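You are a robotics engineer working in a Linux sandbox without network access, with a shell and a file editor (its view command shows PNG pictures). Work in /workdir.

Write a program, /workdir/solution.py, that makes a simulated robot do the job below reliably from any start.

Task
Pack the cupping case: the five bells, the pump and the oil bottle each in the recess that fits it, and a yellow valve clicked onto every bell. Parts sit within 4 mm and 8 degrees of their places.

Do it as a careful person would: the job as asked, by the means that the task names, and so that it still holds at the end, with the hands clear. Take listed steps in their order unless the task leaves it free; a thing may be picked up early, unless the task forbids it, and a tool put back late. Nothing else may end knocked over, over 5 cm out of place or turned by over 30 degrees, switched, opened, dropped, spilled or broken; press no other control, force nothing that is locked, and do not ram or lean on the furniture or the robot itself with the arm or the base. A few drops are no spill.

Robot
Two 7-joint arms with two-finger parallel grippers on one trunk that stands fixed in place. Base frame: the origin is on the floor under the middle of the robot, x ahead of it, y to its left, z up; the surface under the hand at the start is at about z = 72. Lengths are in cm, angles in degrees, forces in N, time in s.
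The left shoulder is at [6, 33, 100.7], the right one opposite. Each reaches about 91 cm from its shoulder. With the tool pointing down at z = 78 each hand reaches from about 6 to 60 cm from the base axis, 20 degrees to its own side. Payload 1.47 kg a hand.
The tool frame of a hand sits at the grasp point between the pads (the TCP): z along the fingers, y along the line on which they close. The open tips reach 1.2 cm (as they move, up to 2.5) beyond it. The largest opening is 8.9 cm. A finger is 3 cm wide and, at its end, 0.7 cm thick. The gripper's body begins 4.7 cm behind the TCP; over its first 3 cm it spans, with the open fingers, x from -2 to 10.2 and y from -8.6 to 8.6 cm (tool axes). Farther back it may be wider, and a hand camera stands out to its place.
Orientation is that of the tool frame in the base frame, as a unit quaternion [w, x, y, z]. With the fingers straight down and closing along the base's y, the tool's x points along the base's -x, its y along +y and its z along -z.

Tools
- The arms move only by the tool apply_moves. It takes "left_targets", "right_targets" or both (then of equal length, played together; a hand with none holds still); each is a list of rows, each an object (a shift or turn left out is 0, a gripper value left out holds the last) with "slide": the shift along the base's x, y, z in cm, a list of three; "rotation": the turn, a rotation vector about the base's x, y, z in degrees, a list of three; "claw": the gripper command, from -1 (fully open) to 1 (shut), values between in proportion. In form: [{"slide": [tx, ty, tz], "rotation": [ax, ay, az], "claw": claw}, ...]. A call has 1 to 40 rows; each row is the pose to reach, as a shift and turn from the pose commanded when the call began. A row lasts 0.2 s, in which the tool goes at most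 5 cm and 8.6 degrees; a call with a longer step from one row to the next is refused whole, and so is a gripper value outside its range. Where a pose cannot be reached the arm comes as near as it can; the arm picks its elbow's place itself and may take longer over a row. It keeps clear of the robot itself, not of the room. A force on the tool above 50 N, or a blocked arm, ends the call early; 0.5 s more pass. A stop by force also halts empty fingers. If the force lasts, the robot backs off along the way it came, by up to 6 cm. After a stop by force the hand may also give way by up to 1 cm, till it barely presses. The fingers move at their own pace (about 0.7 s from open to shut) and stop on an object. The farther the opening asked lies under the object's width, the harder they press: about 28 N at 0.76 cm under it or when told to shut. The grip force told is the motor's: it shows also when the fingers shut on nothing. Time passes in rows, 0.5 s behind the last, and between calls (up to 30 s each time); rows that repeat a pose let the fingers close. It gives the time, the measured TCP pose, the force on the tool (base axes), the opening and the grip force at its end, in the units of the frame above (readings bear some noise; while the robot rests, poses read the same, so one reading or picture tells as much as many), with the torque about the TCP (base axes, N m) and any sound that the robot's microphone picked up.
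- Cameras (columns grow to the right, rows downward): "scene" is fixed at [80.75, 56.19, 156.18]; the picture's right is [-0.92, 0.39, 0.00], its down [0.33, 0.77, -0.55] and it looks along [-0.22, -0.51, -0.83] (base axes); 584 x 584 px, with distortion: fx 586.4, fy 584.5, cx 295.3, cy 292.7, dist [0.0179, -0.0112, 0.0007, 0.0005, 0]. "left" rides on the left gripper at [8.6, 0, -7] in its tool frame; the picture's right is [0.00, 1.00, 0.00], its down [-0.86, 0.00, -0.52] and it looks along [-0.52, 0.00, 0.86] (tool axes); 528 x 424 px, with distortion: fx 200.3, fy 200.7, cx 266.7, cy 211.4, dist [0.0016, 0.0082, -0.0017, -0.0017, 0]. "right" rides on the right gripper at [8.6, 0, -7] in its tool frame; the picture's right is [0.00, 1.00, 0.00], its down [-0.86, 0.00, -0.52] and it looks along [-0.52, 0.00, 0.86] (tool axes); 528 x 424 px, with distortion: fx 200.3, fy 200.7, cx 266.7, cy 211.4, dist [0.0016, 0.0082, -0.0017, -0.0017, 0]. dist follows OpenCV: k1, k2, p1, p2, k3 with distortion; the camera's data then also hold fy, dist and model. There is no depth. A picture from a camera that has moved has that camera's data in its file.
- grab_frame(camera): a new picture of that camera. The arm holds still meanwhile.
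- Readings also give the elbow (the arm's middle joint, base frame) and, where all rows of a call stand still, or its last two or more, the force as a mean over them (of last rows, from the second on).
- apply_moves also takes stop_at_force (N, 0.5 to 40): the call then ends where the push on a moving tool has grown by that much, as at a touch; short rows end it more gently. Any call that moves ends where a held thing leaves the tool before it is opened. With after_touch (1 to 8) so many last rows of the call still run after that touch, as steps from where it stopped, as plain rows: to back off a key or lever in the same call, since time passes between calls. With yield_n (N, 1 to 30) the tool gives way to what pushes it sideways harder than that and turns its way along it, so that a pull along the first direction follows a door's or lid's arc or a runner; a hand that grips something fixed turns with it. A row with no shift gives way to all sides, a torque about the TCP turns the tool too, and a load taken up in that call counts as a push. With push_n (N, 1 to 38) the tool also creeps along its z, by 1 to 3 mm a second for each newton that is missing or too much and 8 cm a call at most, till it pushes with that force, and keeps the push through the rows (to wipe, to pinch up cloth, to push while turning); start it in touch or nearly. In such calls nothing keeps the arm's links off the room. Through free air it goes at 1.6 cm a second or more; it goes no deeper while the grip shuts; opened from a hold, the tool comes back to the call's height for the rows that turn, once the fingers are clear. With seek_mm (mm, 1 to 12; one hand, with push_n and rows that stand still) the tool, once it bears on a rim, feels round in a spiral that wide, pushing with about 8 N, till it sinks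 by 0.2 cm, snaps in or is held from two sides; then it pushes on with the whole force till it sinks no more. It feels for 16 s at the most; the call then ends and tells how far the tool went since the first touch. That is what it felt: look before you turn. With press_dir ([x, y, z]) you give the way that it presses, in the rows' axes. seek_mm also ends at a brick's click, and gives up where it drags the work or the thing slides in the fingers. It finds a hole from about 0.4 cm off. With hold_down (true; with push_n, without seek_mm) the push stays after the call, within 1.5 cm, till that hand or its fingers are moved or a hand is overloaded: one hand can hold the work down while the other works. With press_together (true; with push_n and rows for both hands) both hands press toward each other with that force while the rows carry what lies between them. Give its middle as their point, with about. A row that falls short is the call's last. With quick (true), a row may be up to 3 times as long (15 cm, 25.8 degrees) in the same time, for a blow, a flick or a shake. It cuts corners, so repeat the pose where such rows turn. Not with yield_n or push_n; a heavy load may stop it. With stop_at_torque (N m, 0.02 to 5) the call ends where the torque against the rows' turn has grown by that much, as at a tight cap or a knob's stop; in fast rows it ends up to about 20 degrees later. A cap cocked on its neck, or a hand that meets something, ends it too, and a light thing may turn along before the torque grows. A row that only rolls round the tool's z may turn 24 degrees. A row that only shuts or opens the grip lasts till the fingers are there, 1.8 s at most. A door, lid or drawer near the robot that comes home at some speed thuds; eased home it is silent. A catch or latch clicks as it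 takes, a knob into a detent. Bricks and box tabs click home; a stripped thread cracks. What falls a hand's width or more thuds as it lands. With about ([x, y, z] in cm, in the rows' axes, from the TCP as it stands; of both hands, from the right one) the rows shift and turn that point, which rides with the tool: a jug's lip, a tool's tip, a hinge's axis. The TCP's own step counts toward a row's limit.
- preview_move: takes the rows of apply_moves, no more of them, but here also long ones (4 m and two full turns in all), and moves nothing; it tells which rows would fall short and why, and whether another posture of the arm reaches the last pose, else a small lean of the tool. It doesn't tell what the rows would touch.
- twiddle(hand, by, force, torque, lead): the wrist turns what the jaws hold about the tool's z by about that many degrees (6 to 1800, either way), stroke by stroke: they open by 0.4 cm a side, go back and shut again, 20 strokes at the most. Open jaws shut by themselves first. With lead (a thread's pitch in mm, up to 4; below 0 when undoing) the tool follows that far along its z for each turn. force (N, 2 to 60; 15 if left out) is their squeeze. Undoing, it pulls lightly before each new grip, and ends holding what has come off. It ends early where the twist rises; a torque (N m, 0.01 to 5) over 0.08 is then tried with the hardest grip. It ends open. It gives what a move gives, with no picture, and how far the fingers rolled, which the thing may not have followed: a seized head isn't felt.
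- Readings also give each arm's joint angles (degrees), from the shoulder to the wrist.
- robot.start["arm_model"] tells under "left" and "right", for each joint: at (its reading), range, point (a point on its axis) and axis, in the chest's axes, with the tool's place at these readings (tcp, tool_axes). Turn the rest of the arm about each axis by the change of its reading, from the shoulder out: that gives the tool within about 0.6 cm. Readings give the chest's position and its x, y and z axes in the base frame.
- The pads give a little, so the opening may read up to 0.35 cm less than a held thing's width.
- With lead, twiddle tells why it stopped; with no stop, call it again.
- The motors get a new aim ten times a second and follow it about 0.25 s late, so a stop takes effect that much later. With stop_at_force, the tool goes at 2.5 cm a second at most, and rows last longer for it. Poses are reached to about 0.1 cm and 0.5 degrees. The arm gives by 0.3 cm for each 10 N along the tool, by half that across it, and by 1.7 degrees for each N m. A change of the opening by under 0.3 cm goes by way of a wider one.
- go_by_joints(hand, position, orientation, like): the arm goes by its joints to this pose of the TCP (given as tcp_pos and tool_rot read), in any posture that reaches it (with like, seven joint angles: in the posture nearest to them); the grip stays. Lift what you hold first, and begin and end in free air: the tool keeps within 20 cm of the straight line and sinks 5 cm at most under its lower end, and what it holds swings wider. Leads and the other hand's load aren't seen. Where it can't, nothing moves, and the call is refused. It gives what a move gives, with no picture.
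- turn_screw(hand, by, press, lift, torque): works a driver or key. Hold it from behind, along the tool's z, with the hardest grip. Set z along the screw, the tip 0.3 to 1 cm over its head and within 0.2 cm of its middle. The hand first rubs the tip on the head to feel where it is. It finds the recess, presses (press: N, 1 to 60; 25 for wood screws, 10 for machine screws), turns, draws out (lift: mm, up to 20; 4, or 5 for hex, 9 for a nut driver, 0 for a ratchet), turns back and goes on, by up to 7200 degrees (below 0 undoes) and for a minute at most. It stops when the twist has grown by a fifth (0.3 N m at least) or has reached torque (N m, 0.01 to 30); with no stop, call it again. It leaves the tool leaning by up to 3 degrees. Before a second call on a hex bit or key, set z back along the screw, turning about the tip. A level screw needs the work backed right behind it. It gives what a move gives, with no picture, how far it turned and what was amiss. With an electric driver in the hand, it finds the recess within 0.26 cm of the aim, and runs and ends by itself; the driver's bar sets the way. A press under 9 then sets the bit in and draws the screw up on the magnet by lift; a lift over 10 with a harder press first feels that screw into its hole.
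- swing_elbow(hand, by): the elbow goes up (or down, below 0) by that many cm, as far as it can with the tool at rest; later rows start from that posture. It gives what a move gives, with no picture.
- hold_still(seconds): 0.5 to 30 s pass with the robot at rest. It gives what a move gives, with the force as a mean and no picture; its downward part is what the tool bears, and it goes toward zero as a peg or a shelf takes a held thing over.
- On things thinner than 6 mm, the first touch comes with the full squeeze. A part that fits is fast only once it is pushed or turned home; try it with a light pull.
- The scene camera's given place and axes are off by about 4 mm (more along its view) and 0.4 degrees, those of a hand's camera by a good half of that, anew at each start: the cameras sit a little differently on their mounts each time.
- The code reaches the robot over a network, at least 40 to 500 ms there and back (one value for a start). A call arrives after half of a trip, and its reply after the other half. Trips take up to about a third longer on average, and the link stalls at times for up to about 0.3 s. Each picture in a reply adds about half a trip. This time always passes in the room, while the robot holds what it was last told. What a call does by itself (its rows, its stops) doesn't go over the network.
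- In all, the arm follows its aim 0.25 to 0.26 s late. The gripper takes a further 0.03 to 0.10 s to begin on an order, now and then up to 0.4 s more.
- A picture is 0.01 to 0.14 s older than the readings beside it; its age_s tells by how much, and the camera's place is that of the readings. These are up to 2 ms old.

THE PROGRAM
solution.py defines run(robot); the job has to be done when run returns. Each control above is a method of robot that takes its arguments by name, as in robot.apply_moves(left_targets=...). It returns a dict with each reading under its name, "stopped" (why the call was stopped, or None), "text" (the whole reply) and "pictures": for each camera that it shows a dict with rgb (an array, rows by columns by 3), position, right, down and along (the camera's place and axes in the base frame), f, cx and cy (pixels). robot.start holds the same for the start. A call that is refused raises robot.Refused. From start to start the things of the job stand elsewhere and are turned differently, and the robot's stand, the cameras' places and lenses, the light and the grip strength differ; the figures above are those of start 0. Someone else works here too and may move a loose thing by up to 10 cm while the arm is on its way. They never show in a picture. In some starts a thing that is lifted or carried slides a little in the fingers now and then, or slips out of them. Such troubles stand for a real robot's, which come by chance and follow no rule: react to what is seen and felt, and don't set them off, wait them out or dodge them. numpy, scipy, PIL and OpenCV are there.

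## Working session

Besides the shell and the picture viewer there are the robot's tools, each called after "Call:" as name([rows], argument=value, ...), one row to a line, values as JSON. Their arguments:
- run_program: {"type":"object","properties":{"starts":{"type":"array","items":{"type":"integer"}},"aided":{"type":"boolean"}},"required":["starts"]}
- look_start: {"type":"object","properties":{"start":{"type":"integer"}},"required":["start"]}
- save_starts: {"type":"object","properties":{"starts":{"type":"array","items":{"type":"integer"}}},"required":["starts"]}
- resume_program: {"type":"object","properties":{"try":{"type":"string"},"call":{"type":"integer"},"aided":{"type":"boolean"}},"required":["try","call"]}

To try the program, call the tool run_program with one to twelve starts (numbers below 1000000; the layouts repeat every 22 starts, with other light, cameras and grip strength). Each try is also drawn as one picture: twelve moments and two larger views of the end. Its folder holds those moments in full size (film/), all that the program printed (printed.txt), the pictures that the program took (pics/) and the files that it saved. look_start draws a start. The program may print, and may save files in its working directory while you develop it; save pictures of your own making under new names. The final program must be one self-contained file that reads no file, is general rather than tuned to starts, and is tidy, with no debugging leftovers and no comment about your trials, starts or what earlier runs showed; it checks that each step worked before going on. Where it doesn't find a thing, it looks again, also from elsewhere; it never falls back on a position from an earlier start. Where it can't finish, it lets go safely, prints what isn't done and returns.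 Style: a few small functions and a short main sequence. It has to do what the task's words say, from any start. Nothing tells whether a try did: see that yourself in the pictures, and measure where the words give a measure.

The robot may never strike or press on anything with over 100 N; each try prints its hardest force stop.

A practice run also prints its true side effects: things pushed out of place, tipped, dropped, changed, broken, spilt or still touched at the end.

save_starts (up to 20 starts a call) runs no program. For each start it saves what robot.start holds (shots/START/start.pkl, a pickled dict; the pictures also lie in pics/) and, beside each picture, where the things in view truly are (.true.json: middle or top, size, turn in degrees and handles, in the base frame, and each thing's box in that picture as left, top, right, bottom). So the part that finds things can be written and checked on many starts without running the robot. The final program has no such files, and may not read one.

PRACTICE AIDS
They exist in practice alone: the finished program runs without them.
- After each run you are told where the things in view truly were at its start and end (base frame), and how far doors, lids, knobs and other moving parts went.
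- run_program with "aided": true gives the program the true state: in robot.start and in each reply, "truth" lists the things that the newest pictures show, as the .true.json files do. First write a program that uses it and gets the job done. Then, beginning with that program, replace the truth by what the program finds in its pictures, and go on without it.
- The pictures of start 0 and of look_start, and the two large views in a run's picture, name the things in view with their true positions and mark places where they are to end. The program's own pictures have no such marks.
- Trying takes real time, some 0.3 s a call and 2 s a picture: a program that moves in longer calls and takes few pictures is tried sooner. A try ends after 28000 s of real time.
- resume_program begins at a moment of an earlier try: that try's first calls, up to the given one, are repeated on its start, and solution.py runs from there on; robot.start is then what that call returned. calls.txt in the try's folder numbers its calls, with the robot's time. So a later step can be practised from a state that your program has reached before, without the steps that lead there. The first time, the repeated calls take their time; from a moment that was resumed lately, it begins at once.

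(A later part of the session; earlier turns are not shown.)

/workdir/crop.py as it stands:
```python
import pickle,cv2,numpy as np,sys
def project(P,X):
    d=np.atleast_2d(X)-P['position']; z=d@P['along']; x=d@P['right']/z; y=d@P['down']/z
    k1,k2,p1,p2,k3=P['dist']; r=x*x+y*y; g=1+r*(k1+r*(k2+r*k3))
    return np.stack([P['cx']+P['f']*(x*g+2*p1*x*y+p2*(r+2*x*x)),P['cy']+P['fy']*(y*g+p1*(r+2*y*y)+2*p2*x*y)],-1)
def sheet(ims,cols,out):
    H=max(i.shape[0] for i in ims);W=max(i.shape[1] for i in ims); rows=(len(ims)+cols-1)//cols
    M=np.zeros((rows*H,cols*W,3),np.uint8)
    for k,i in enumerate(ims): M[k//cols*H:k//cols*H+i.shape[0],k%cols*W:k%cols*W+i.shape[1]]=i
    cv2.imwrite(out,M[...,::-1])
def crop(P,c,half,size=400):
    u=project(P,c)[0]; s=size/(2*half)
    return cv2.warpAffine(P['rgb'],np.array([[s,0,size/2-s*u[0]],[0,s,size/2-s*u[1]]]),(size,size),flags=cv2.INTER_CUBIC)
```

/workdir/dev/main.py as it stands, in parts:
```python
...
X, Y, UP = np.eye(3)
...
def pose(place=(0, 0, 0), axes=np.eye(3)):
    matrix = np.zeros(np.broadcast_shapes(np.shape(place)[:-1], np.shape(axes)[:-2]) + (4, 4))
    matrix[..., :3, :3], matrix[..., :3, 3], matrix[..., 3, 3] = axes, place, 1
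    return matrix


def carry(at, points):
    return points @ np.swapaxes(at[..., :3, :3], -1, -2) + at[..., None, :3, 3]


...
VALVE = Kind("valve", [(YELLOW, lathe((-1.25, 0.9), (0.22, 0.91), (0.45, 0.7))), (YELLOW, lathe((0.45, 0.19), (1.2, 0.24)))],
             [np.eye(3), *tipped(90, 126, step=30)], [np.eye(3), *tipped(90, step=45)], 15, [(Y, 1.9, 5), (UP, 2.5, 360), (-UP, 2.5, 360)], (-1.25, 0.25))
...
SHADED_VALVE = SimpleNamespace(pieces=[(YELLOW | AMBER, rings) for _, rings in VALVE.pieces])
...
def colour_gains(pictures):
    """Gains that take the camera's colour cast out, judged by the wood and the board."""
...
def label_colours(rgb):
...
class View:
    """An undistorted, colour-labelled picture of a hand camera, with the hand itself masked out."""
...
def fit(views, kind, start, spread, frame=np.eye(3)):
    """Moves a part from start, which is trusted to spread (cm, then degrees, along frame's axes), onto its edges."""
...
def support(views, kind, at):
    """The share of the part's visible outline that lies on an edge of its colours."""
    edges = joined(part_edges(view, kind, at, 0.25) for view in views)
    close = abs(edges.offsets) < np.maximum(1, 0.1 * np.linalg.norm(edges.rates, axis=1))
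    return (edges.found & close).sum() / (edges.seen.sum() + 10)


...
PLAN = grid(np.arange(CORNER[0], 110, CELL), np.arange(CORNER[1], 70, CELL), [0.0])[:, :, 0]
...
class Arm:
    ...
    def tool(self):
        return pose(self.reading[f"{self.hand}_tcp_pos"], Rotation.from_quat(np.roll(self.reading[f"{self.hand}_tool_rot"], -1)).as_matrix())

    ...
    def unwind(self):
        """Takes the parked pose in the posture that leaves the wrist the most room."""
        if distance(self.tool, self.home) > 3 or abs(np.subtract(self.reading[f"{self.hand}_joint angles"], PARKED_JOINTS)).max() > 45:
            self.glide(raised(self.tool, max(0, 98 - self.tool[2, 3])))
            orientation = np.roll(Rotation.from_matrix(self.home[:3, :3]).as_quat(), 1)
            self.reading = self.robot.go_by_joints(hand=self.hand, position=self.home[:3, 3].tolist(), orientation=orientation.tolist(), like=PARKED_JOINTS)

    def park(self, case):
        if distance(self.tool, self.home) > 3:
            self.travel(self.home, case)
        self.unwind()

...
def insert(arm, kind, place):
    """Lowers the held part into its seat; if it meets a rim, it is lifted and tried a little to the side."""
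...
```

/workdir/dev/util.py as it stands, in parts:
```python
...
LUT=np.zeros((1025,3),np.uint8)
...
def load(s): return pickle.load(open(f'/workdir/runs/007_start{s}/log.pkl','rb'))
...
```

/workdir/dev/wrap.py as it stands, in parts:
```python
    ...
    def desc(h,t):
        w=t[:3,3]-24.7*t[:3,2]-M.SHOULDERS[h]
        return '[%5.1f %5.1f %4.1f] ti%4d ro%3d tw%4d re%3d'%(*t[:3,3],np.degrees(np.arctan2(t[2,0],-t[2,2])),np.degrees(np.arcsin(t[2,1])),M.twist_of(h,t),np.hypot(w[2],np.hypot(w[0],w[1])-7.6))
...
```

Call:
run_program(starts=[53,55,57,44])

```text
start 53: the program ran to its end; ended at 1040 s after 484 calls; force stops 0; side effects: none; picture: runs/015_start53/film.png
truly, at the start (base frame, cm): largest cupping bell middle [70.5, -20.4, 76.1], turned -48.0 degrees; large cupping bell middle [86.2, 19.0, 75.2], turned 54.0 degrees; medium cupping bell middle [72.6, 26.3, 76.1], turned -172.0 degrees; small cupping bell middle [53.6, -22.9, 76.1], turned 33.0 degrees; smallest cupping bell middle [86.8, -20.6, 75.2], turned 99.0 degrees; cupping pump middle [44.2, 20.9, 73.9], turned 136.0 degrees; mugwort oil bottle middle [65.7, 21.4, 76.1], turned 86.0 degrees; cupping valve middle [44.5, -20.6, 72.9], turned -82.0 degrees; cupping valve middle [59.2, -29.2, 73.2], turned 156.0 degrees; cupping valve middle [43.8, 9.6, 72.9], turned -82.0 degrees; cupping valve middle [84.6, -1.2, 73.2], turned 0.0 degrees; cupping valve middle [63.0, -18.3, 74.1], turned 24.0 degrees; cupping work board middle [63.5, 1.0, 72.4], turned -90.0 degrees; yellow t-shirt middle [59.6, 45.4, 75.0]; green t-shirt middle [58.9, -41.0, 74.6]; cupping case middle [67.5, 1.0, 74.2], turned -90.0 degrees
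truly, at the end (base frame, cm): largest cupping bell middle [71.7, 10.0, 77.3], turned -2.0 degrees; large cupping bell middle [72.4, 0.6, 77.3], turned 8.0 degrees; medium cupping bell middle [72.4, -8.4, 77.3], turned 155.0 degrees; small cupping bell middle [64.6, 11.0, 77.3], turned 54.0 degrees; smallest cupping bell middle [65.2, 4.0, 77.3], turned 126.0 degrees; cupping pump middle [60.3, 0.6, 75.3], turned -90.0 degrees; mugwort oil bottle middle [65.8, -9.1, 77.3], turned 90.0 degrees; cupping valve middle [64.6, 11.0, 80.6], turned -138.0 degrees; cupping valve middle [71.7, 10.0, 80.7], turned -86.0 degrees; cupping valve middle [43.7, 9.6, 72.9], turned -82.0 degrees; cupping valve middle [72.4, 0.6, 80.7], turned -7.0 degrees; cupping valve middle [72.4, -8.4, 80.7], turned 37.0 degrees; cupping work board middle [63.5, 1.0, 72.4], turned -90.0 degrees; cupping case middle [67.5, 1.0, 74.2], turned -90.0 degrees; green t-shirt middle [58.9, -41.0, 74.6]; yellow t-shirt middle [59.6, 45.4, 75.0]
truly, parts that move: flat batteries drawer slides from 0 (shut) to 90 (open) mm: 0 at the start, 0 to 0 on the way, 0 at the end; spare pegs drawer slides from 0 (shut) to 90 (open) mm: 0 at the start, 0 to 0 on the way, 0 at the end; rubber bands drawer slides from 0 (shut) to 90 (open) mm: 0 at the start, 0 to 0 on the way, 0 at the end; odds and ends drawer slides from 0 (shut) to 90 (open) mm: 0 at the start, 0 to 0 on the way, 0 at the end
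Looking again: stopped in row 2 (right hand): the held thing left the tool; the commanded pose is now the measured one.
Looking again: stopped in row 4 (right hand): the held thing left the tool; the commanded pose is now the measured one.
Looking again: the valve does not lie in the hand as it should.
Looking again: stopped in row 4 (left hand): the arm was blocked (arm near the robot's body); the commanded pose is now the measured one.
Looking again: stopped in row 4 (left hand): the arm was blocked (arm near the robot's body); the commanded pose is now the measured one.
Looking again: stopped in row 4 (left hand): the arm was blocked (arm near the robot's body); the commanded pose is now the measured one.
Looking again: stopped in row 4 (left hand): the arm was blocked (arm near the robot's body); the commanded pose is now the measured one.
Looking again: stopped in row 4 (left hand): the arm was blocked (arm near the robot's body); the commanded pose is now the measured one.
Looking again: stopped in row 4 (left hand): the arm was blocked (arm near the robot's body); the commanded pose is now the measured one.
Looking again: stopped in row 4 (left hand): the arm was blocked (arm near the robot's body); the commanded pose is now the measured one.
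Looking again: stopped in row 4 (left hand): the arm was blocked (arm near the robot's body); the commanded pose is now the measured one.
Looking again: stopped in row 4 (left hand): the arm was blocked (arm near the robot's body); the commanded pose is now the measured one.
Looking again: stopped in row 4 (left hand): the arm was blocked (arm near the robot's body); the commanded pose is now the measured one.
Looking again: stopped in row 4 (left hand): the arm was blocked (arm near the robot's body); the commanded pose is now the measured one.
Looking again: stopped in row 4 (left hand): the arm was blocked (arm near the robot's body); the commanded pose is now the measured one.
Not done: 5.1 cm bell into its recess; 4.4 cm bell into its recess; 3.7 cm bell into its recess; 3.0 cm bell into its recess; pump into its recess; oil bottle into its recess; valve onto the 5.8 cm bell; valve onto the 5.1 cm bell; valve onto the 4.4 cm bell; valve onto the 3.7 cm bell; valve onto the 3.0 cm bell

start 55: the program ran to its end; ended at 808 s after 418 calls; force stops 0; side effects: none; picture: runs/015_start55/film.png
truly, at the start (base frame, cm): largest cupping bell middle [74.7, -20.6, 76.1], turned 84.0 degrees; large cupping bell middle [84.1, 33.1, 75.2], turned -130.0 degrees; medium cupping bell middle [67.8, 24.4, 76.1], turned 25.0 degrees; small cupping bell middle [50.0, -1.0, 76.1], turned -47.0 degrees; smallest cupping bell middle [90.4, -19.1, 75.2], turned -149.0 degrees; cupping pump middle [50.7, 23.1, 74.1], turned 91.0 degrees; mugwort oil bottle middle [60.6, 31.5, 75.2], turned 9.0 degrees; cupping valve middle [47.0, -20.2, 74.1], turned 32.0 degrees; cupping valve middle [38.8, -3.5, 73.2], turned 9.0 degrees; cupping valve middle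 [48.5, 7.6, 74.1], turned 114.0 degrees; cupping valve middle [37.1, 16.6, 73.2], turned -124.0 degrees; cupping valve middle [85.4, -14.3, 73.2], turned 22.0 degrees; yellow t-shirt middle [59.6, 45.4, 75.0]; cupping work board middle [63.5, 1.0, 72.4], turned -90.0 degrees
truly, at the end (base frame, cm): largest cupping bell middle [71.7, 10.0, 77.3], turned 96.0 degrees; large cupping bell middle [72.3, 0.5, 77.3], turned -164.0 degrees; medium cupping bell middle [72.3, -8.3, 77.3], turned 1.0 degrees; small cupping bell middle [64.6, 11.1, 77.3], turned -26.0 degrees; smallest cupping bell middle [65.3, 4.1, 77.3], turned -123.0 degrees; cupping pump middle [60.4, 0.6, 75.3], turned -90.0 degrees; mugwort oil bottle middle [65.8, -9.1, 77.3], turned -90.0 degrees; cupping valve middle [72.3, 0.5, 80.7], turned 64.0 degrees; cupping valve middle [72.3, -8.3, 80.6], turned -19.0 degrees; cupping valve middle [71.7, 10.0, 80.7], turned 130.0 degrees; cupping valve middle [64.7, 11.1, 80.6], turned -148.0 degrees; cupping valve middle [65.3, 4.1, 80.6], turned 41.0 degrees; green t-shirt middle [58.9, -41.0, 74.6]; yellow t-shirt middle [59.6, 45.4, 75.0]
truly, parts that move: flat batteries drawer slides from 0 (shut) to 90 (open) mm: 0 at the start, 0 to 0 on the way, 0 at the end; spare pegs drawer slides from 0 (shut) to 90 (open) mm: 0 at the start, 0 to 0 on the way, 0 at the end; rubber bands drawer slides from 0 (shut) to 90 (open) mm: 0 at the start, 0 to 0 on the way, 0 at the end; odds and ends drawer slides from 0 (shut) to 90 (open) mm: 0 at the start, 0 to 0 on the way, 0 at the end
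The case is packed.

start 57: the program ran to its end; ended at 661 s after 368 calls; force stops 0; side effects: none; picture: runs/015_start57/film.png
truly, at the start (base frame, cm): largest cupping bell middle [83.6, -12.7, 75.2], turned -78.0 degrees; large cupping bell middle [65.5, 34.5, 76.1], turned 176.0 degrees; medium cupping bell middle [79.4, 26.2, 76.1], turned 14.0 degrees; small cupping bell middle [42.4, -17.8, 75.2], turned -45.0 degrees; smallest cupping bell middle [72.4, -26.3, 73.4], turned 11.0 degrees; cupping pump middle [43.6, 29.7, 73.8], turned -128.0 degrees; mugwort oil bottle middle [69.2, 23.6, 76.1], turned -155.0 degrees; cupping valve middle [61.7, -11.2, 74.1], turned -52.0 degrees; cupping valve middle [53.4, 21.5, 74.1], turned 151.0 degrees; cupping valve middle [38.1, 4.6, 73.2], turned 156.0 degrees; cupping valve middle [51.7, -16.3, 74.1], turned 21.0 degrees; cupping valve middle [45.3, -4.7, 73.2], turned -137.0 degrees; cupping work board middle [63.5, 6.0, 72.4], turned -90.0 degrees; cupping case middle [67.5, 6.0, 74.2], turned -90.0 degrees; green t-shirt middle [58.9, -36.0, 74.6]; yellow t-shirt middle [59.6, 50.4, 75.0]
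truly, at the end (base frame, cm): largest cupping bell middle [71.7, 15.0, 77.3], turned -64.0 degrees; large cupping bell middle [72.4, 5.6, 77.3], turned 154.0 degrees; medium cupping bell middle [72.4, -3.5, 77.3], turned -16.0 degrees; small cupping bell middle [64.5, 16.0, 77.3], turned 1.0 degrees; smallest cupping bell middle [65.4, 9.0, 77.3], turned 28.0 degrees; cupping pump middle [60.3, 5.5, 75.3], turned -90.0 degrees; mugwort oil bottle middle [65.7, -4.0, 77.3], turned -89.0 degrees; cupping valve middle [72.4, -3.5, 80.7], turned -114.0 degrees; cupping valve middle [65.4, 9.0, 80.6], turned 151.0 degrees; cupping valve middle [71.7, 15.0, 80.7], turned -173.0 degrees; cupping valve middle [64.5, 16.0, 80.6], turned 49.0 degrees; cupping valve middle [72.4, 5.6, 80.7], turned -105.0 degrees; green t-shirt middle [58.9, -36.0, 74.6]; yellow t-shirt middle [59.6, 50.4, 75.0]
truly, parts that move: flat batteries drawer slides from 0 (shut) to 90 (open) mm: 0 at the start, 0 to 0 on the way, 0 at the end; spare pegs drawer slides from 0 (shut) to 90 (open) mm: 0 at the start, 0 to 0 on the way, 0 at the end; rubber bands drawer slides from 0 (shut) to 90 (open) mm: 0 at the start, 0 to 0 on the way, 0 at the end; odds and ends drawer slides from 0 (shut) to 90 (open) mm: 0 at the start, 0 to 0 on the way, 0 at the end
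The case is packed.

start 44: the program ran to its end; ended at 1042 s after 542 calls; force stops 0; side effects: none; picture: runs/015_start44/film.png
truly, at the start (base frame, cm): largest cupping bell middle [70.7, -14.7, 76.1], turned -76.0 degrees; large cupping bell middle [49.6, 36.8, 75.7], turned -81.0 degrees; medium cupping bell middle [79.2, 36.9, 76.1], turned 83.0 degrees; small cupping bell middle [62.6, -10.4, 76.1], turned 40.0 degrees; smallest cupping bell middle [90.4, 16.5, 75.2], turned -107.0 degrees; cupping pump middle [52.0, 25.4, 74.1], turned 168.0 degrees; mugwort oil bottle middle [45.0, 4.9, 75.2], turned 153.0 degrees; cupping valve middle [71.3, 34.2, 74.1], turned 96.0 degrees; cupping valve middle [59.4, 5.4, 74.1], turned -87.0 degrees; cupping valve middle [55.9, -11.7, 74.1], turned 25.0 degrees; cupping valve middle [72.9, -6.3, 74.1], turned 168.0 degrees; cupping valve middle [47.8, -3.4, 73.2], turned 82.0 degrees; green t-shirt middle [63.9, -31.0, 74.6]; cupping work board middle [68.5, 11.0, 72.4], turned -90.0 degrees; cupping case middle [72.5, 11.0, 74.2], turned -90.0 degrees
truly, at the end (base frame, cm): largest cupping bell middle [76.8, 19.9, 77.3], turned -51.0 degrees; large cupping bell middle [77.5, 10.5, 77.3], turned -34.0 degrees; medium cupping bell middle [77.3, 1.5, 77.3], turned 47.0 degrees; small cupping bell middle [69.6, 21.0, 77.3], turned 66.0 degrees; smallest cupping bell middle [70.3, 14.1, 77.3], turned -108.0 degrees; cupping pump middle [65.4, 10.6, 75.3], turned -90.0 degrees; mugwort oil bottle middle [70.6, 1.0, 77.3], turned 90.0 degrees; cupping valve middle [69.6, 21.0, 80.6], turned 75.0 degrees; cupping valve middle [77.5, 10.5, 80.7], turned -104.0 degrees; cupping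 valve middle [77.3, 1.5, 80.7], turned 41.0 degrees; cupping valve middle [70.3, 14.1, 80.6], turned 112.0 degrees; cupping valve middle [76.8, 19.9, 80.7], turned 109.0 degrees; green t-shirt middle [63.9, -31.0, 74.6]; yellow t-shirt middle [64.6, 55.4, 75.0]
truly, parts that move: flat batteries drawer slides from 0 (shut) to 90 (open) mm: 0 at the start, 0 to 0 on the way, 0 at the end; spare pegs drawer slides from 0 (shut) to 90 (open) mm: 0 at the start, 0 to 0 on the way, 0 at the end; rubber bands drawer slides from 0 (shut) to 90 (open) mm: 0 at the start, 0 to 0 on the way, 0 at the end; odds and ends drawer slides from 0 (shut) to 90 (open) mm: 0 at the start, 0 to 0 on the way, 0 at the end
Looking again: the valve does not go in.
The case is packed.
```

```bash
cd /workdir; ls runs/015_start53; wc runs/015_start53/calls.txt; tail -90 runs/015_start53/calls.txt | cut -c1-260
```

```text
calls.txt
film
film.png
pics
printed.txt
solution.py
  484  1936 11444 runs/015_start53/calls.txt
395 851.6 s apply_moves
396 853.5 s apply_moves
397 855.4 s apply_moves
398 859.1 s apply_moves
399 859.5 s grab_frame
400 861.3 s apply_moves
401 863.3 s apply_moves
402 864.7 s apply_moves
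403 866.1 s apply_moves
404 867.7 s apply_moves
405 869.3 s apply_moves
406 872.6 s apply_moves
407 873.9 s apply_moves
408 876.0 s apply_moves
409 877.4 s apply_moves
410 877.6 s grab_frame
411 882.6 s apply_moves
412 884.0 s preview_move
413 887.8 s apply_moves
414 888.1 s grab_frame
415 889.7 s preview_move
416 891.1 s apply_moves
417 893.9 s apply_moves
418 895.3 s apply_moves
419 897.8 s apply_moves
420 899.2 s apply_moves
421 900.6 s apply_moves
422 901.8 s apply_moves
423 903.8 s apply_moves
424 905.4 s apply_moves
425 907.5 s apply_moves
426 907.8 s grab_frame
427 909.8 s apply_moves
428 912.0 s apply_moves
429 913.4 s apply_moves
430 915.0 s apply_moves
431 916.7 s apply_moves
432 920.0 s apply_moves
433 921.2 s apply_moves
434 923.2 s apply_moves
435 924.6 s apply_moves
436 924.9 s grab_frame
437 929.5 s apply_moves
438 934.8 s preview_move
439 940.4 s apply_moves
440 940.6 s grab_frame
441 942.4 s preview_move
442 943.8 s apply_moves
443 947.5 s apply_moves
444 948.9 s apply_moves
445 951.3 s apply_moves
446 952.7 s apply_moves
447 954.7 s apply_moves
448 956.5 s apply_moves
449 960.2 s apply_moves
450 963.6 s apply_moves
451 963.9 s grab_frame
452 965.7 s apply_moves
453 967.7 s apply_moves
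454 969.1 s apply_moves
455 970.5 s apply_moves
456 972.2 s apply_moves
457 975.4 s apply_moves
458 976.5 s apply_moves
459 978.5 s apply_moves
460 980.1 s apply_moves
461 980.4 s grab_frame
462 985.8 s apply_moves
463 990.5 s preview_move
464 995.2 s apply_moves
465 995.5 s grab_frame
466 997.0 s preview_move
467 998.4 s apply_moves
468 1002.2 s apply_moves
469 1004.6 s apply_moves
470 1005.8 s apply_moves
471 1007.8 s apply_moves
472 1009.6 s apply_moves
473 1014.9 s apply_moves
474 1015.2 s grab_frame
475 1020.9 s apply_moves
476 1024.5 s apply_moves
477 1028.0 s apply_moves
478 1029.4 s apply_moves
479 1030.8 s apply_moves
480 1032.0 s apply_moves
481 1034.0 s apply_moves
482 1035.4 s apply_moves
483 1037.1 s apply_moves
484 1039.4 s apply_moves
```

View /workdir/runs/015_start53/film.png

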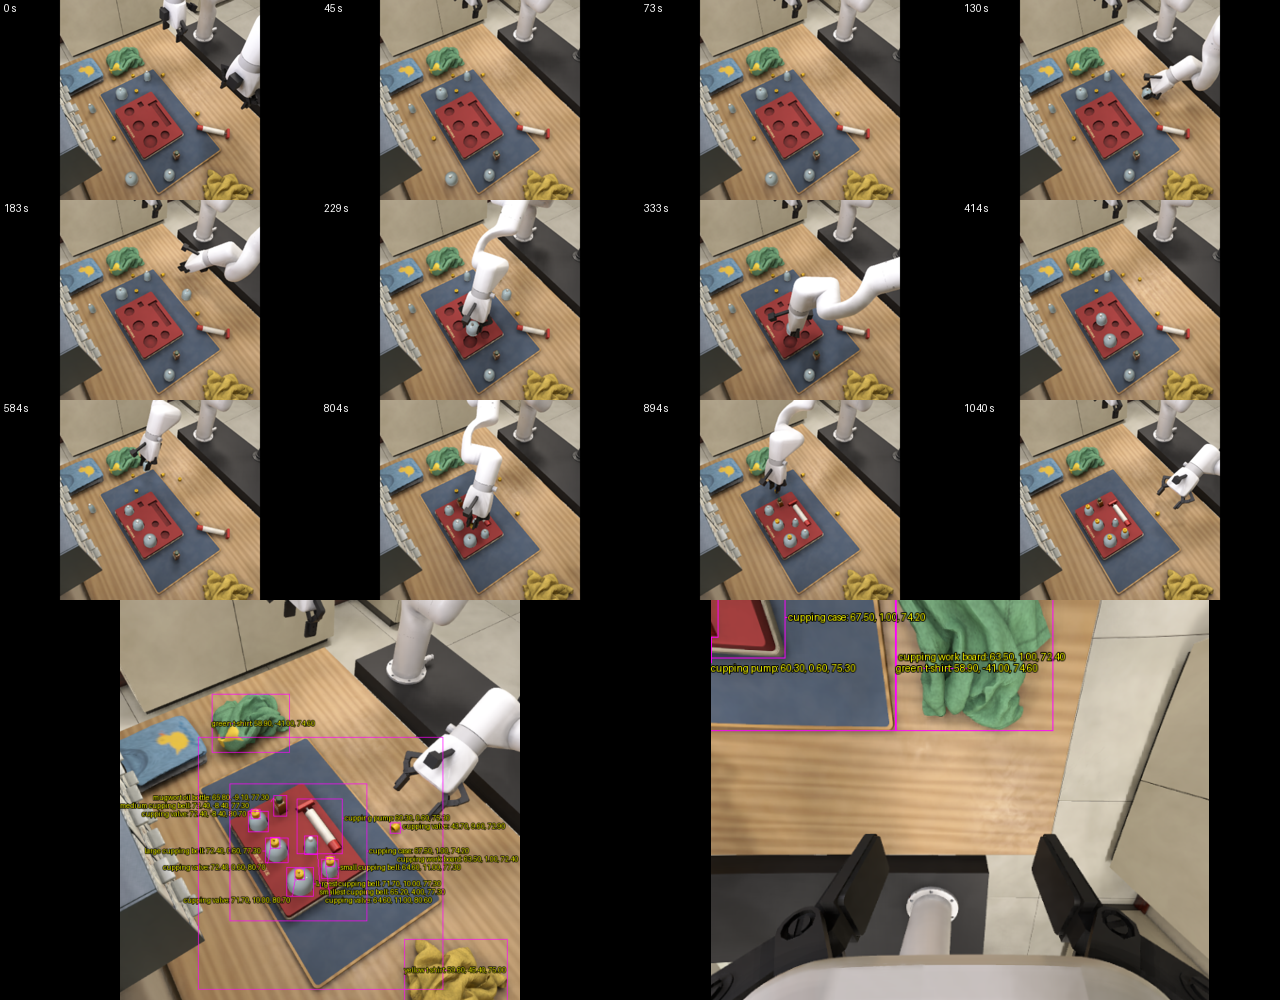

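```bash
cd /workdir; ls runs/015_start53/pics | tail -8; for f in $(ls runs/015_start53/pics/*.json | tail -3); do echo $f; cat $f | tr -d '\n ' | cut -c1-600; echo; done; cat > solution.py <<'E'
import sys; sys.path.insert(0,'/workdir/dev')
import numpy as np, main as M
def run(robot):
    print(robot.start['text'][:1500])
    arms=[M.Arm(robot,h) for h in M.SHOULDERS]; a=arms[0]
    case=M.pose([67.5,1,75.45])
    def tell(w): print(w,a.reading['stopped'],a.reading['left_tcp_pos'],a.reading['left_joint angles'],a.reading['left_elbow'],np.round(a.tool[:3,:3],2).tolist())
    tell('start')
    try: a.park(case)
    except (M.Trouble,robot.Refused) as e: print('park',e)
    tell('parked')
    try: a.unwind()
    except (M.Trouble,robot.Refused) as e: print('unwind',e)
    tell('unwound')
E
```

```text
502_left.json
502_left.png
512_left.json
512_left.png
517_left.json
517_left.png
526_left.json
526_left.png
runs/015_start53/pics/512_left.json
{"position":[61.29,-1.24,89.38],"right":[-0.9644,0.2644,0.0022],"down":[0.1293,0.4642,0.8762],"along":[0.2306,0.8454,-0.4818],"f":200.3,"cx":266.7,"cy":211.4,"fy":200.7,"dist":[0.0016,0.0082,-0.0017,-0.0017,0],"model":"radial","age_s":0.018}

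runs/015_start53/pics/517_left.json
{"position":[40.99,9.15,93.25],"right":[0.1264,-0.9919,-0.0012],"down":[-0.868,-0.1101,-0.4843],"along":[0.4802,0.0623,-0.8749],"f":200.3,"cx":266.7,"cy":211.4,"fy":200.7,"dist":[0.0016,0.0082,-0.0017,-0.0017,0],"model":"radial","age_s":0.02}

runs/015_start53/pics/526_left.json
{"position":[67.76,13.55,89.57],"right":[0.9669,-0.255,0.0034],"down":[-0.1249,-0.462,0.878],"along":[-0.2223,-0.8494,-0.4786],"f":200.3,"cx":266.7,"cy":211.4,"fy":200.7,"dist":[0.0016,0.0082,-0.0017,-0.0017,0],"model":"radial","age_s":0.038}
```

Call:
resume_program(try="015_start53", call=480)

```text
start 53: the program ran to its end; ended at 1025 s after 4 calls; force stops 0; side effects: none; picture: runs/016_start53/film.png
truly, at the start (base frame, cm): largest cupping bell middle [70.5, -20.4, 76.1], turned -48.0 degrees; large cupping bell middle [86.2, 19.0, 75.2], turned 54.0 degrees; medium cupping bell middle [72.6, 26.3, 76.1], turned -172.0 degrees; small cupping bell middle [53.6, -22.9, 76.1], turned 33.0 degrees; smallest cupping bell middle [86.8, -20.6, 75.2], turned 99.0 degrees; cupping pump middle [44.2, 20.9, 73.9], turned 136.0 degrees; mugwort oil bottle middle [65.7, 21.4, 76.1], turned 86.0 degrees; cupping valve middle [44.5, -20.6, 72.9], turned -82.0 degrees; cupping valve middle [59.2, -29.2, 73.2], turned 156.0 degrees; cupping valve middle [43.8, 9.6, 72.9], turned -82.0 degrees; cupping valve middle [84.6, -1.2, 73.2], turned 0.0 degrees; cupping valve middle [63.0, -18.3, 74.1], turned 24.0 degrees; cupping work board middle [63.5, 1.0, 72.4], turned -90.0 degrees; yellow t-shirt middle [59.6, 45.4, 75.0]; green t-shirt middle [58.9, -41.0, 74.6]; cupping case middle [67.5, 1.0, 74.2], turned -90.0 degrees
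truly, at the end (base frame, cm): largest cupping bell middle [71.7, 9.9, 77.3], turned -10.0 degrees; large cupping bell middle [72.4, 0.5, 77.3], turned 8.0 degrees; medium cupping bell middle [72.3, -8.3, 77.3], turned 156.0 degrees; small cupping bell middle [62.1, 0.3, 77.3], turned 89.0 degrees; smallest cupping bell middle [65.3, 4.0, 77.3], turned 126.0 degrees; cupping pump middle [51.0, 0.9, 74.2], turned -89.0 degrees; mugwort oil bottle middle [65.7, -9.0, 78.7], turned 99.0 degrees; cupping valve middle [44.5, -20.6, 72.9], turned -82.0 degrees; cupping valve middle [71.7, 10.0, 80.7], turned -87.0 degrees; cupping valve middle [43.6, 10.1, 72.9], turned -83.0 degrees; cupping valve middle [38.6, -12.9, 73.2], turned -37.0 degrees; cupping valve middle [72.3, -8.3, 80.6], turned 19.0 degrees; green t-shirt middle [58.9, -41.0, 74.6]; yellow t-shirt middle [59.6, 45.4, 75.0]
truly, parts that move: flat batteries drawer slides from 0 (shut) to 90 (open) mm: 0 at the start, 0 to 0 on the way, 0 at the end; spare pegs drawer slides from 0 (shut) to 90 (open) mm: 0 at the start, 0 to 0 on the way, 0 at the end; rubber bands drawer slides from 0 (shut) to 90 (open) mm: 0 at the start, 0 to 0 on the way, 0 at the end; odds and ends drawer slides from 0 (shut) to 90 (open) mm: 0 at the start, 0 to 0 on the way, 0 at the end
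time_s: 1016.3
left_tcp_pos: [42.74, 9.47, 74.79]
left_tool_rot: [-0.038, 0.863, 0.053, 0.502]
left_ft_force: [0.5, 0.1, 0.7]
left_mean force: [-0.09, 0.05, 0.16]
left_moment: [0.0, -0.01, 0.0]
left_width: 2.91
left_finger_force: 0.0
left_joint angles: [-54.3, -72.0, 128.1, 152.0, 33.1, -17.6, 71.9]
left_elbow: [-7.49, 6.96, 106.56]
right_tcp_pos: [40.21, -39.8, 100.16]
right_tool_rot: [0.003, 0.996, 0.001, 0.09]
right_ft_force: [0.5, 0.3, -1.2]
right_mean force: [-0.2, -0.14, -0.06]
right_moment: [0.02, 0.0, 0.01]
right_width: 8.89
right_finger_force: 0.0
right_joint angles: [0.0, -33.9, -10.4, 144.1, -5.3, 59.2, -7.0]
right_elbow: [-5.82, -33.92, 128.02]
left joints allow a turn about the tool's z of: [170.0, -160.0]
chest position: [0.01, 0.0, 100.7]
chest axes: [[1.0, 0.0, 0.0], [0.0, 1.0, 0.0], [0.0, 0.0, 1.0]]
start None [42.74, 9.47, 74.79] [-54.3, -72.0, 128.1, 152.0, 33.1, -17.6, 71.9] [-7.49, 6.96, 106.56] [[0.49, 0.13, 0.86], [0.05, -0.99, 0.12], [0.87, -0.01, -0.49]]
park stopped in row 5 (left hand): the arm was blocked (arm near the robot's body); the commanded pose is now the measured one
parked stopped in row 5 (left hand): the arm was blocked (arm near the robot's body); the commanded pose is now the measured one [42.28, 14.0, 88.25] [-34.2, -47.9, 84.9, 167.4, 2.5, -8.5, 63.9] [-8.63, 16.63, 120.6] [[0.59, 0.12, 0.8], [0.05, -0.99, 0.11], [0.8, -0.02, -0.6]]
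unwound None [39.97, 40.02, 100.03] [-3.8, -33.9, -8.0, 144.5, -2.7, 59.2, -9.8] [-5.81, 32.97, 128.02] [[0.98, -0.0, 0.18], [-0.0, -1.0, -0.0], [0.18, 0.0, -0.98]]
```

```bash
cd /workdir; head -3 runs/015_start53/printed.txt | cut -c1-200; ls runs/015_start53/pics/*.png | wc -l; ls runs/015_start53/film; python - <<'E'
import cv2,numpy as np
a=[cv2.imread(f'/workdir/runs/015_start53/pics/{n}_left.png') for n in (517,526)]
b=[cv2.resize(x[120:360,150:390],(528,528),interpolation=cv2.INTER_CUBIC) for x in a]
cv2.imwrite('/tmp/a.png',np.vstack([np.hstack(a),np.hstack(b)]))
E
```

```text
Looking again: stopped in row 2 (right hand): the held thing left the tool; the commanded pose is now the measured one.
Looking again: stopped in row 4 (right hand): the held thing left the tool; the commanded pose is now the measured one.
Looking again: the valve does not lie in the hand as it should.
85
00_0s.png
01_45s.png
02_73s.png
03_130s.png
04_183s.png
05_229s.png
06_333s.png
07_414s.png
08_584s.png
09_804s.png
10_894s.png
11_1040s.png
```

View /tmp/a.png

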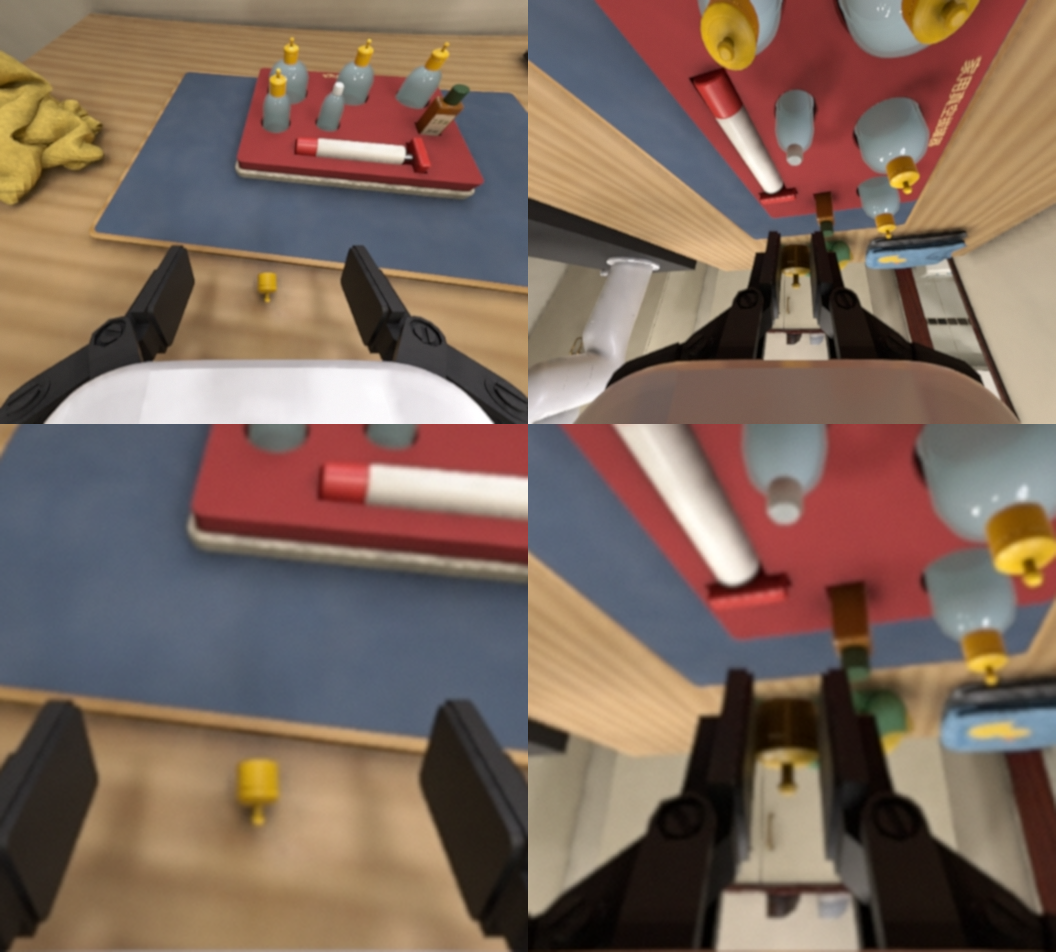

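```bash
cd /workdir/dev; cat > t11.py <<'E'
from util import *
import json,os
CAM=pose([8.6,0,-7],np.array([[0,1,0],[-0.857,0,-0.515],[-0.515,0,0.857]]).T)
def pic(run,n,opening=8.88):
    f=glob.glob(f'/workdir/runs/{run}/pics/{n:03d}_*.png')[0]; J=json.load(open(f[:-3]+'json'))
    cam=pose(J['position'],np.array([J[a] for a in('right','down','along')]).T)
    t=cam@np.linalg.inv(CAM); t[:3,:3]=Rotation.from_matrix(t[:3,:3]).as_matrix()
    return dict(J,rgb=cv2.imread(f)[...,::-1].copy(),hand=f.split('_')[-1][:-4],tool=t,opening=opening)
if __name__=='__main__':
    run='015_start53'; ns=[int(os.path.basename(f)[:3]) for f in sorted(glob.glob(f'/workdir/runs/{run}/pics/*_left.png'))]
    print(ns)
    g=colour_gains([pic(run,n) for n in ns[2:8]]); print(g)
    v=View(pic(run,526,1.9),g,np.zeros(6))
    print(v.rgb[248:286:3,256:282:3].round().astype(int).transpose(2,0,1))
    cv2.imwrite('/tmp/a.png',cv2.resize(np.hstack([(v.rgb*2).clip(0,255).astype(np.uint8)[220:310,222:312],LUT[v.labels][220:310,222:312],LUT[label_colours(v.rgb)][220:310,222:312]]),None,fx=4.5,fy=4.5,interpolation=0)[...,::-1])
E
python t11.py
```

```text
[0, 8, 12, 14, 17, 19, 22, 24, 47, 61, 73, 82, 94, 104, 132, 134, 136, 139, 141, 143, 163, 174, 182, 206, 208, 210, 212, 214, 216, 241, 250, 262, 267, 277, 291, 352, 362, 371, 385, 394, 405, 438, 448, 459, 490, 502, 512, 517, 526]
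[1.16 1.19 1.2 ]
[[[ 49  49  50  49  58  41  37  45  66]
  [ 39  37  42  45  56  38  36  43  62]
  [ 32  35  39  44  55  40  35  34  43]
  [ 28  31  40  45  55  38  34  33  35]
  [ 28  36  48  49  54  39  31  29  34]
  [ 28  36  45  49  53  38  31  28  30]
  [ 29  35  54  66  74  62  46  34  34]
  [112 171 191 202 189 167 135 107  89]
  [178 228 211 213 200 179 160 142 114]
  [201 236 241 150  77 196 223 188 138]
  [190 204 210 130  53 177 214 211 200]
  [180 203 204 123  58 175 212 213 209]
  [176 203 196 119 121 154 213 212 212]]

 [[ 31  29  31  27  34  22  19  26  50]
  [ 23  20  24  25  33  21  18  25  43]
  [ 17  18  21  24  32  20  17  17  27]
  [ 14  15  23  25  33  21  17  15  21]
  [ 13  21  30  30  33  20  14  13  20]
  [ 14  20  28  30  31  20  15  13  16]
  [ 14  21  36  48  52  42  28  19  21]
  [ 93 152 167 179 159 136 110  85  69]
  [150 199 180 185 169 145 127 117 105]
  [182 205 207 121  55 169 193 184 159]
  [178 190 194 111  35 162 201 202 197]
  [169 191 193 105  37 162 200 202 199]
  [165 191 183  97  96 134 199 200 201]]

 [[ 10   5   5   1   7   2   1   3  27]
  [  5   1   2   2   7   1   0   4  22]
  [  4   2   2   1   6   1   1   0  11]
  [  0   0   2   1   6   2   0   1   6]
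  [  0   4   9   6   7   2   0   0   6]
  [  1   5   8   6   7   2   1   0   2]
  [  0   0  10  19  15  10   3   0   1]
  [ 58 113 121 125  90  65  49  30  24]
  [ 95 137 109 119  91  54  40  41  53]
  [136 133 128  60   2  91 120 125 118]
  [150 157 159  79   4 130 168 173 168]
  [142 162 165  78   3 135 171 173 172]
  [138 163 154  48  36  90 171 172 173]]]
```

View /tmp/a.png

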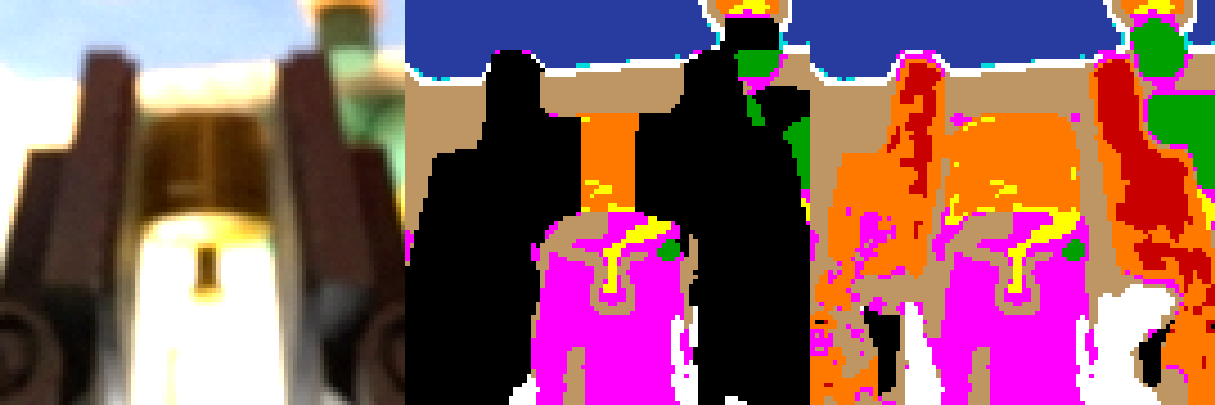

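```bash
cd /workdir; python - <<'E'
import glob,os,json
ns=sorted(glob.glob('runs/015_start44/pics/*_[lr]*.png'))
print([(os.path.basename(f)[:5],json.load(open(f[:-3]+'json'))['position']) for f in ns if int(os.path.basename(f)[:3])>330])
E
grep -n grab runs/015_start44/calls.txt | tail -32 | tr '\n' ';'
```

```text
[('333_l', [58.41, -14.58, 92.8]), ('342_l', [77.98, 1.03, 99.29]), ('353_l', [80.53, -0.27, 98.88]), ('357_l', [78.01, 34.27, 91.24]), ('367_l', [72.94, 19.9, 97.72]), ('378_l', [76.04, 19.2, 97.31]), ('383_r', [73.17, -4.02, 93.1]), ('392_r', [69.65, 13.56, 99.13]), ('490_l', [56.45, 35.6, 101.75]), ('492_l', [79.01, 33.77, 103.13]), ('494_l', [80.38, 12.5, 101.57]), ('496_l', [69.69, 13.98, 96.33]), ('498_l', [67.29, 9.3, 96.43]), ('500_l', [51.81, 11.4, 103.19]), ('503_r', [56.5, -13.69, 103.69]), ('505_r', [80.27, -10.73, 101.27]), ('507_r', [78.7, 8.86, 99.45]), ('510_r', [61.93, 12.33, 96.33]), ('512_r', [71.54, 5.1, 97.66]), ('514_r', [53.87, 8.71, 102.2]), ('518_r', [76.39, -20.39, 86.2]), ('529_r', [61.46, 13.97, 95.34]), ('538_r', [64.84, 13.88, 94.55]), ('546_r', [72.42, -3.68, 93.04]), ('555_r', [69.73, 13.48, 99.13]), ('564_r', [71.9, 15.82, 98.97]), ('567_l', [55.61, 33.67, 102.34]), ('569_l', [76.31, 36.44, 103.16]), ('571_l', [79.17, 10.87, 99.09]), ('573_l', [72.13, 16.55, 96.67]), ('576_l', [67.96, 2.56, 96.14]), ('578_l', [54.93, 10.2, 100.73]), ('583_r', [56.67, -13.57, 102.34]), ('585_r', [80.83, -14.53, 102.76]), ('587_r', [76.79, 7.61, 99.55]), ('589_r', [62.02, 13.1, 98.25]), ('591_r', [70.89, 5.57, 98.1]), ('593_r', [53.46, 16.0, 100.59])]
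339:339 656.9 s grab_frame;348:348 672.9 s grab_frame;442:442 817.5 s grab_frame;444:444 820.9 s grab_frame;446:446 823.9 s grab_frame;448:448 827.5 s grab_frame;450:450 832.5 s grab_frame;452:452 836.0 s grab_frame;455:455 842.6 s grab_frame;457:457 845.8 s grab_frame;459:459 848.6 s grab_frame;461:461 853.4 s grab_frame;463:463 859.0 s grab_frame;465:465 862.2 s grab_frame;469:469 897.5 s grab_frame;479:479 916.0 s grab_frame;488:488 931.1 s grab_frame;495:495 949.9 s grab_frame;504:504 966.1 s grab_frame;513:513 981.0 s grab_frame;516:516 988.8 s grab_frame;518:518 991.8 s grab_frame;520:520 995.0 s grab_frame;522:522 998.5 s grab_frame;524:524 1003.8 s grab_frame;526:526 1006.8 s grab_frame;531:531 1017.1 s grab_frame;533:533 1020.4 s grab_frame;535:535 1024.2 s grab_frame;537:537 1027.8 s grab_frame;539:539 1033.2 s grab_frame;541:541 1037.1 s grab_frame;
```

```bash
cd /workdir; python - <<'E'
import cv2,numpy as np
a=[cv2.imread(f'/workdir/runs/015_start44/pics/{n}_right.png') for n in (383,392,546,555)]
b=[cv2.resize(x[130:350,157:377],(400,400),interpolation=cv2.INTER_CUBIC) for x in a]
c=[cv2.resize(cv2.imread(f'/workdir/runs/015_start44/pics/{n}.png')[20:360,94:434],(400,400),interpolation=cv2.INTER_CUBIC) for n in ('496_left','510_right','529_right','564_right')]
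cv2.imwrite('/tmp/a.png',np.vstack([np.hstack(b),np.hstack(c)]))
E
sed -n 338,442p runs/015_start44/calls.txt | awk '{printf "%s:%s ",$1,$2}'
```

```text
338:656.7 339:656.9 340:658.5 341:659.8 342:662.7 343:665.3 344:666.4 345:668.3 346:669.8 347:672.7 348:672.9 349:674.6 350:676.5 351:677.8 352:679.3 353:680.6 354:682.4 355:683.9 356:685.4 357:687.0 358:688.3 359:689.9 360:691.5 361:692.9 362:694.3 363:695.8 364:697.1 365:698.4 366:699.7 367:701.5 368:703.0 369:704.3 370:705.8 371:707.1 372:708.7 373:710.2 374:711.7 375:713.0 376:714.3 377:715.7 378:717.0 379:718.3 380:720.0 381:721.5 382:723.0 383:724.5 384:725.8 385:727.4 386:728.9 387:730.4 388:731.7 389:733.0 390:734.3 391:735.6 392:736.9 393:738.6 394:740.1 395:741.7 396:743.0 397:744.3 398:745.7 399:747.0 400:748.5 401:750.1 402:751.6 403:752.9 404:754.4 405:755.7 406:757.4 407:758.9 408:760.2 409:761.5 410:763.2 411:764.5 412:766.1 413:767.6 414:769.1 415:770.4 416:771.7 417:773.1 418:774.7 419:776.2 420:777.7 421:779.2 422:780.6 423:781.9 424:783.2 425:784.8 426:786.3 427:787.8 428:789.3 429:790.6 430:792.4 431:793.9 432:795.5 433:798.4 434:801.7 435:804.9 436:806.0 437:807.9 438:809.2 439:810.7 440:815.2 441:817.3 442:817.5 
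```

View /tmp/a.png

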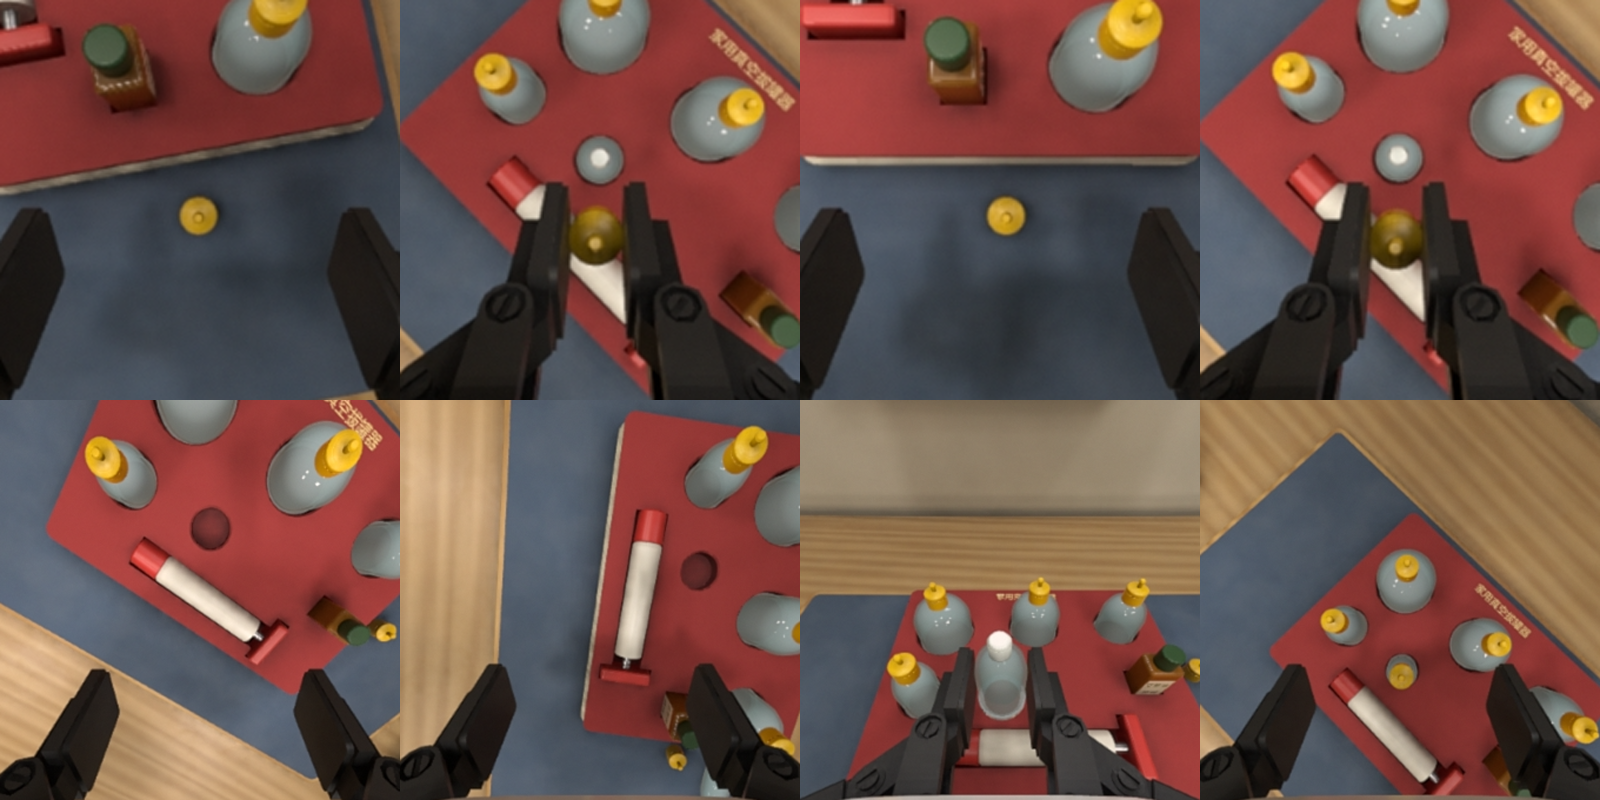

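```bash
cd /workdir/dev; cat > t2.py <<'E'
from t11 import *
run='015_start44'
g=colour_gains([pic(run,n) for n in (503,505,507,510,512,514)])
ims=[]
for n in (392,555):
    P=pic(run,n,1.9); v=View(P,g,np.zeros(6),np.full(PLAN.shape[:2],72.)); t=P['tool']; print(n,desc('right',t))
    for z in (-.5,0,.5,1):
        at=pose(carry(t,np.array([[0,0,1.6]]))[0]+z*UP)
        for sh in (VALVE,SHADED_VALVE):
            f=fit([v],sh,at,[.6,.6,.6,1,1,1]); print('  ',z,(np.linalg.inv(t)@f)[:3,3],f[:3,3]-t[:3,3],'%.2f'%support([v],sh,f))
    ims.append(cv2.resize((v.rgb*1.6).clip(0,255).astype(np.uint8)[225:295,230:300],None,fx=8,fy=8,interpolation=cv2.INTER_CUBIC))
ims.append(cv2.resize(pic(run,518)['rgb'],(697,560)))
cv2.imwrite('/tmp/a.png',np.hstack(ims)[...,::-1])
E
python t2.py
```

```text
392 [ 67.5  11.4 88.5] ti  34 ro  0 tw   9 re 54.9
   -0.5 [-0.42 -0.15  2.18] [ 0.53  0.74 -2.03] 0.65
   -0.5 [-0.19 -0.13  1.99] [ 0.61  0.78 -1.74] 0.66
   0 [-0.22 -0.14  1.98] [ 0.58  0.77 -1.75] 0.62
   0 [-0.09 -0.12  1.89] [ 0.63  0.8  -1.6 ] 0.67
   0.5 [ 0.01 -0.09  1.74] [ 0.65  0.77 -1.42] 0.67
   0.5 [ 0.08 -0.1   1.71] [ 0.67  0.81 -1.36] 0.67
   1 [ 0.46 -0.    1.27] [ 0.78  0.78 -0.77] 0.35
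   1 [ 0.33 -0.08  1.47] [ 0.73  0.84 -1.01] 0.67
555 [ 67.5  11.3 88.5] ti  34 ro  0 tw   9 re 55.0
   -0.5 [-0.56 -0.15  2.13] [ 0.42  0.64 -2.07] 0.62
   -0.5 [-0.31 -0.13  1.94] [ 0.5   0.7  -1.77] 0.63
   0 [-0.38 -0.13  1.96] [ 0.47  0.66 -1.83] 0.62
   0 [-0.18 -0.11  1.81] [ 0.54  0.71 -1.59] 0.67
   0.5 [-0.05 -0.11  1.59] [ 0.53  0.69 -1.34] 0.57
   0.5 [ 0.   -0.13  1.62] [ 0.56  0.75 -1.33] 0.64
   1 [ 0.29 -0.07  1.23] [ 0.62  0.71 -0.84] 0.29
   1 [ 0.26 -0.14  1.34] [ 0.59  0.79 -0.96] 0.62
```

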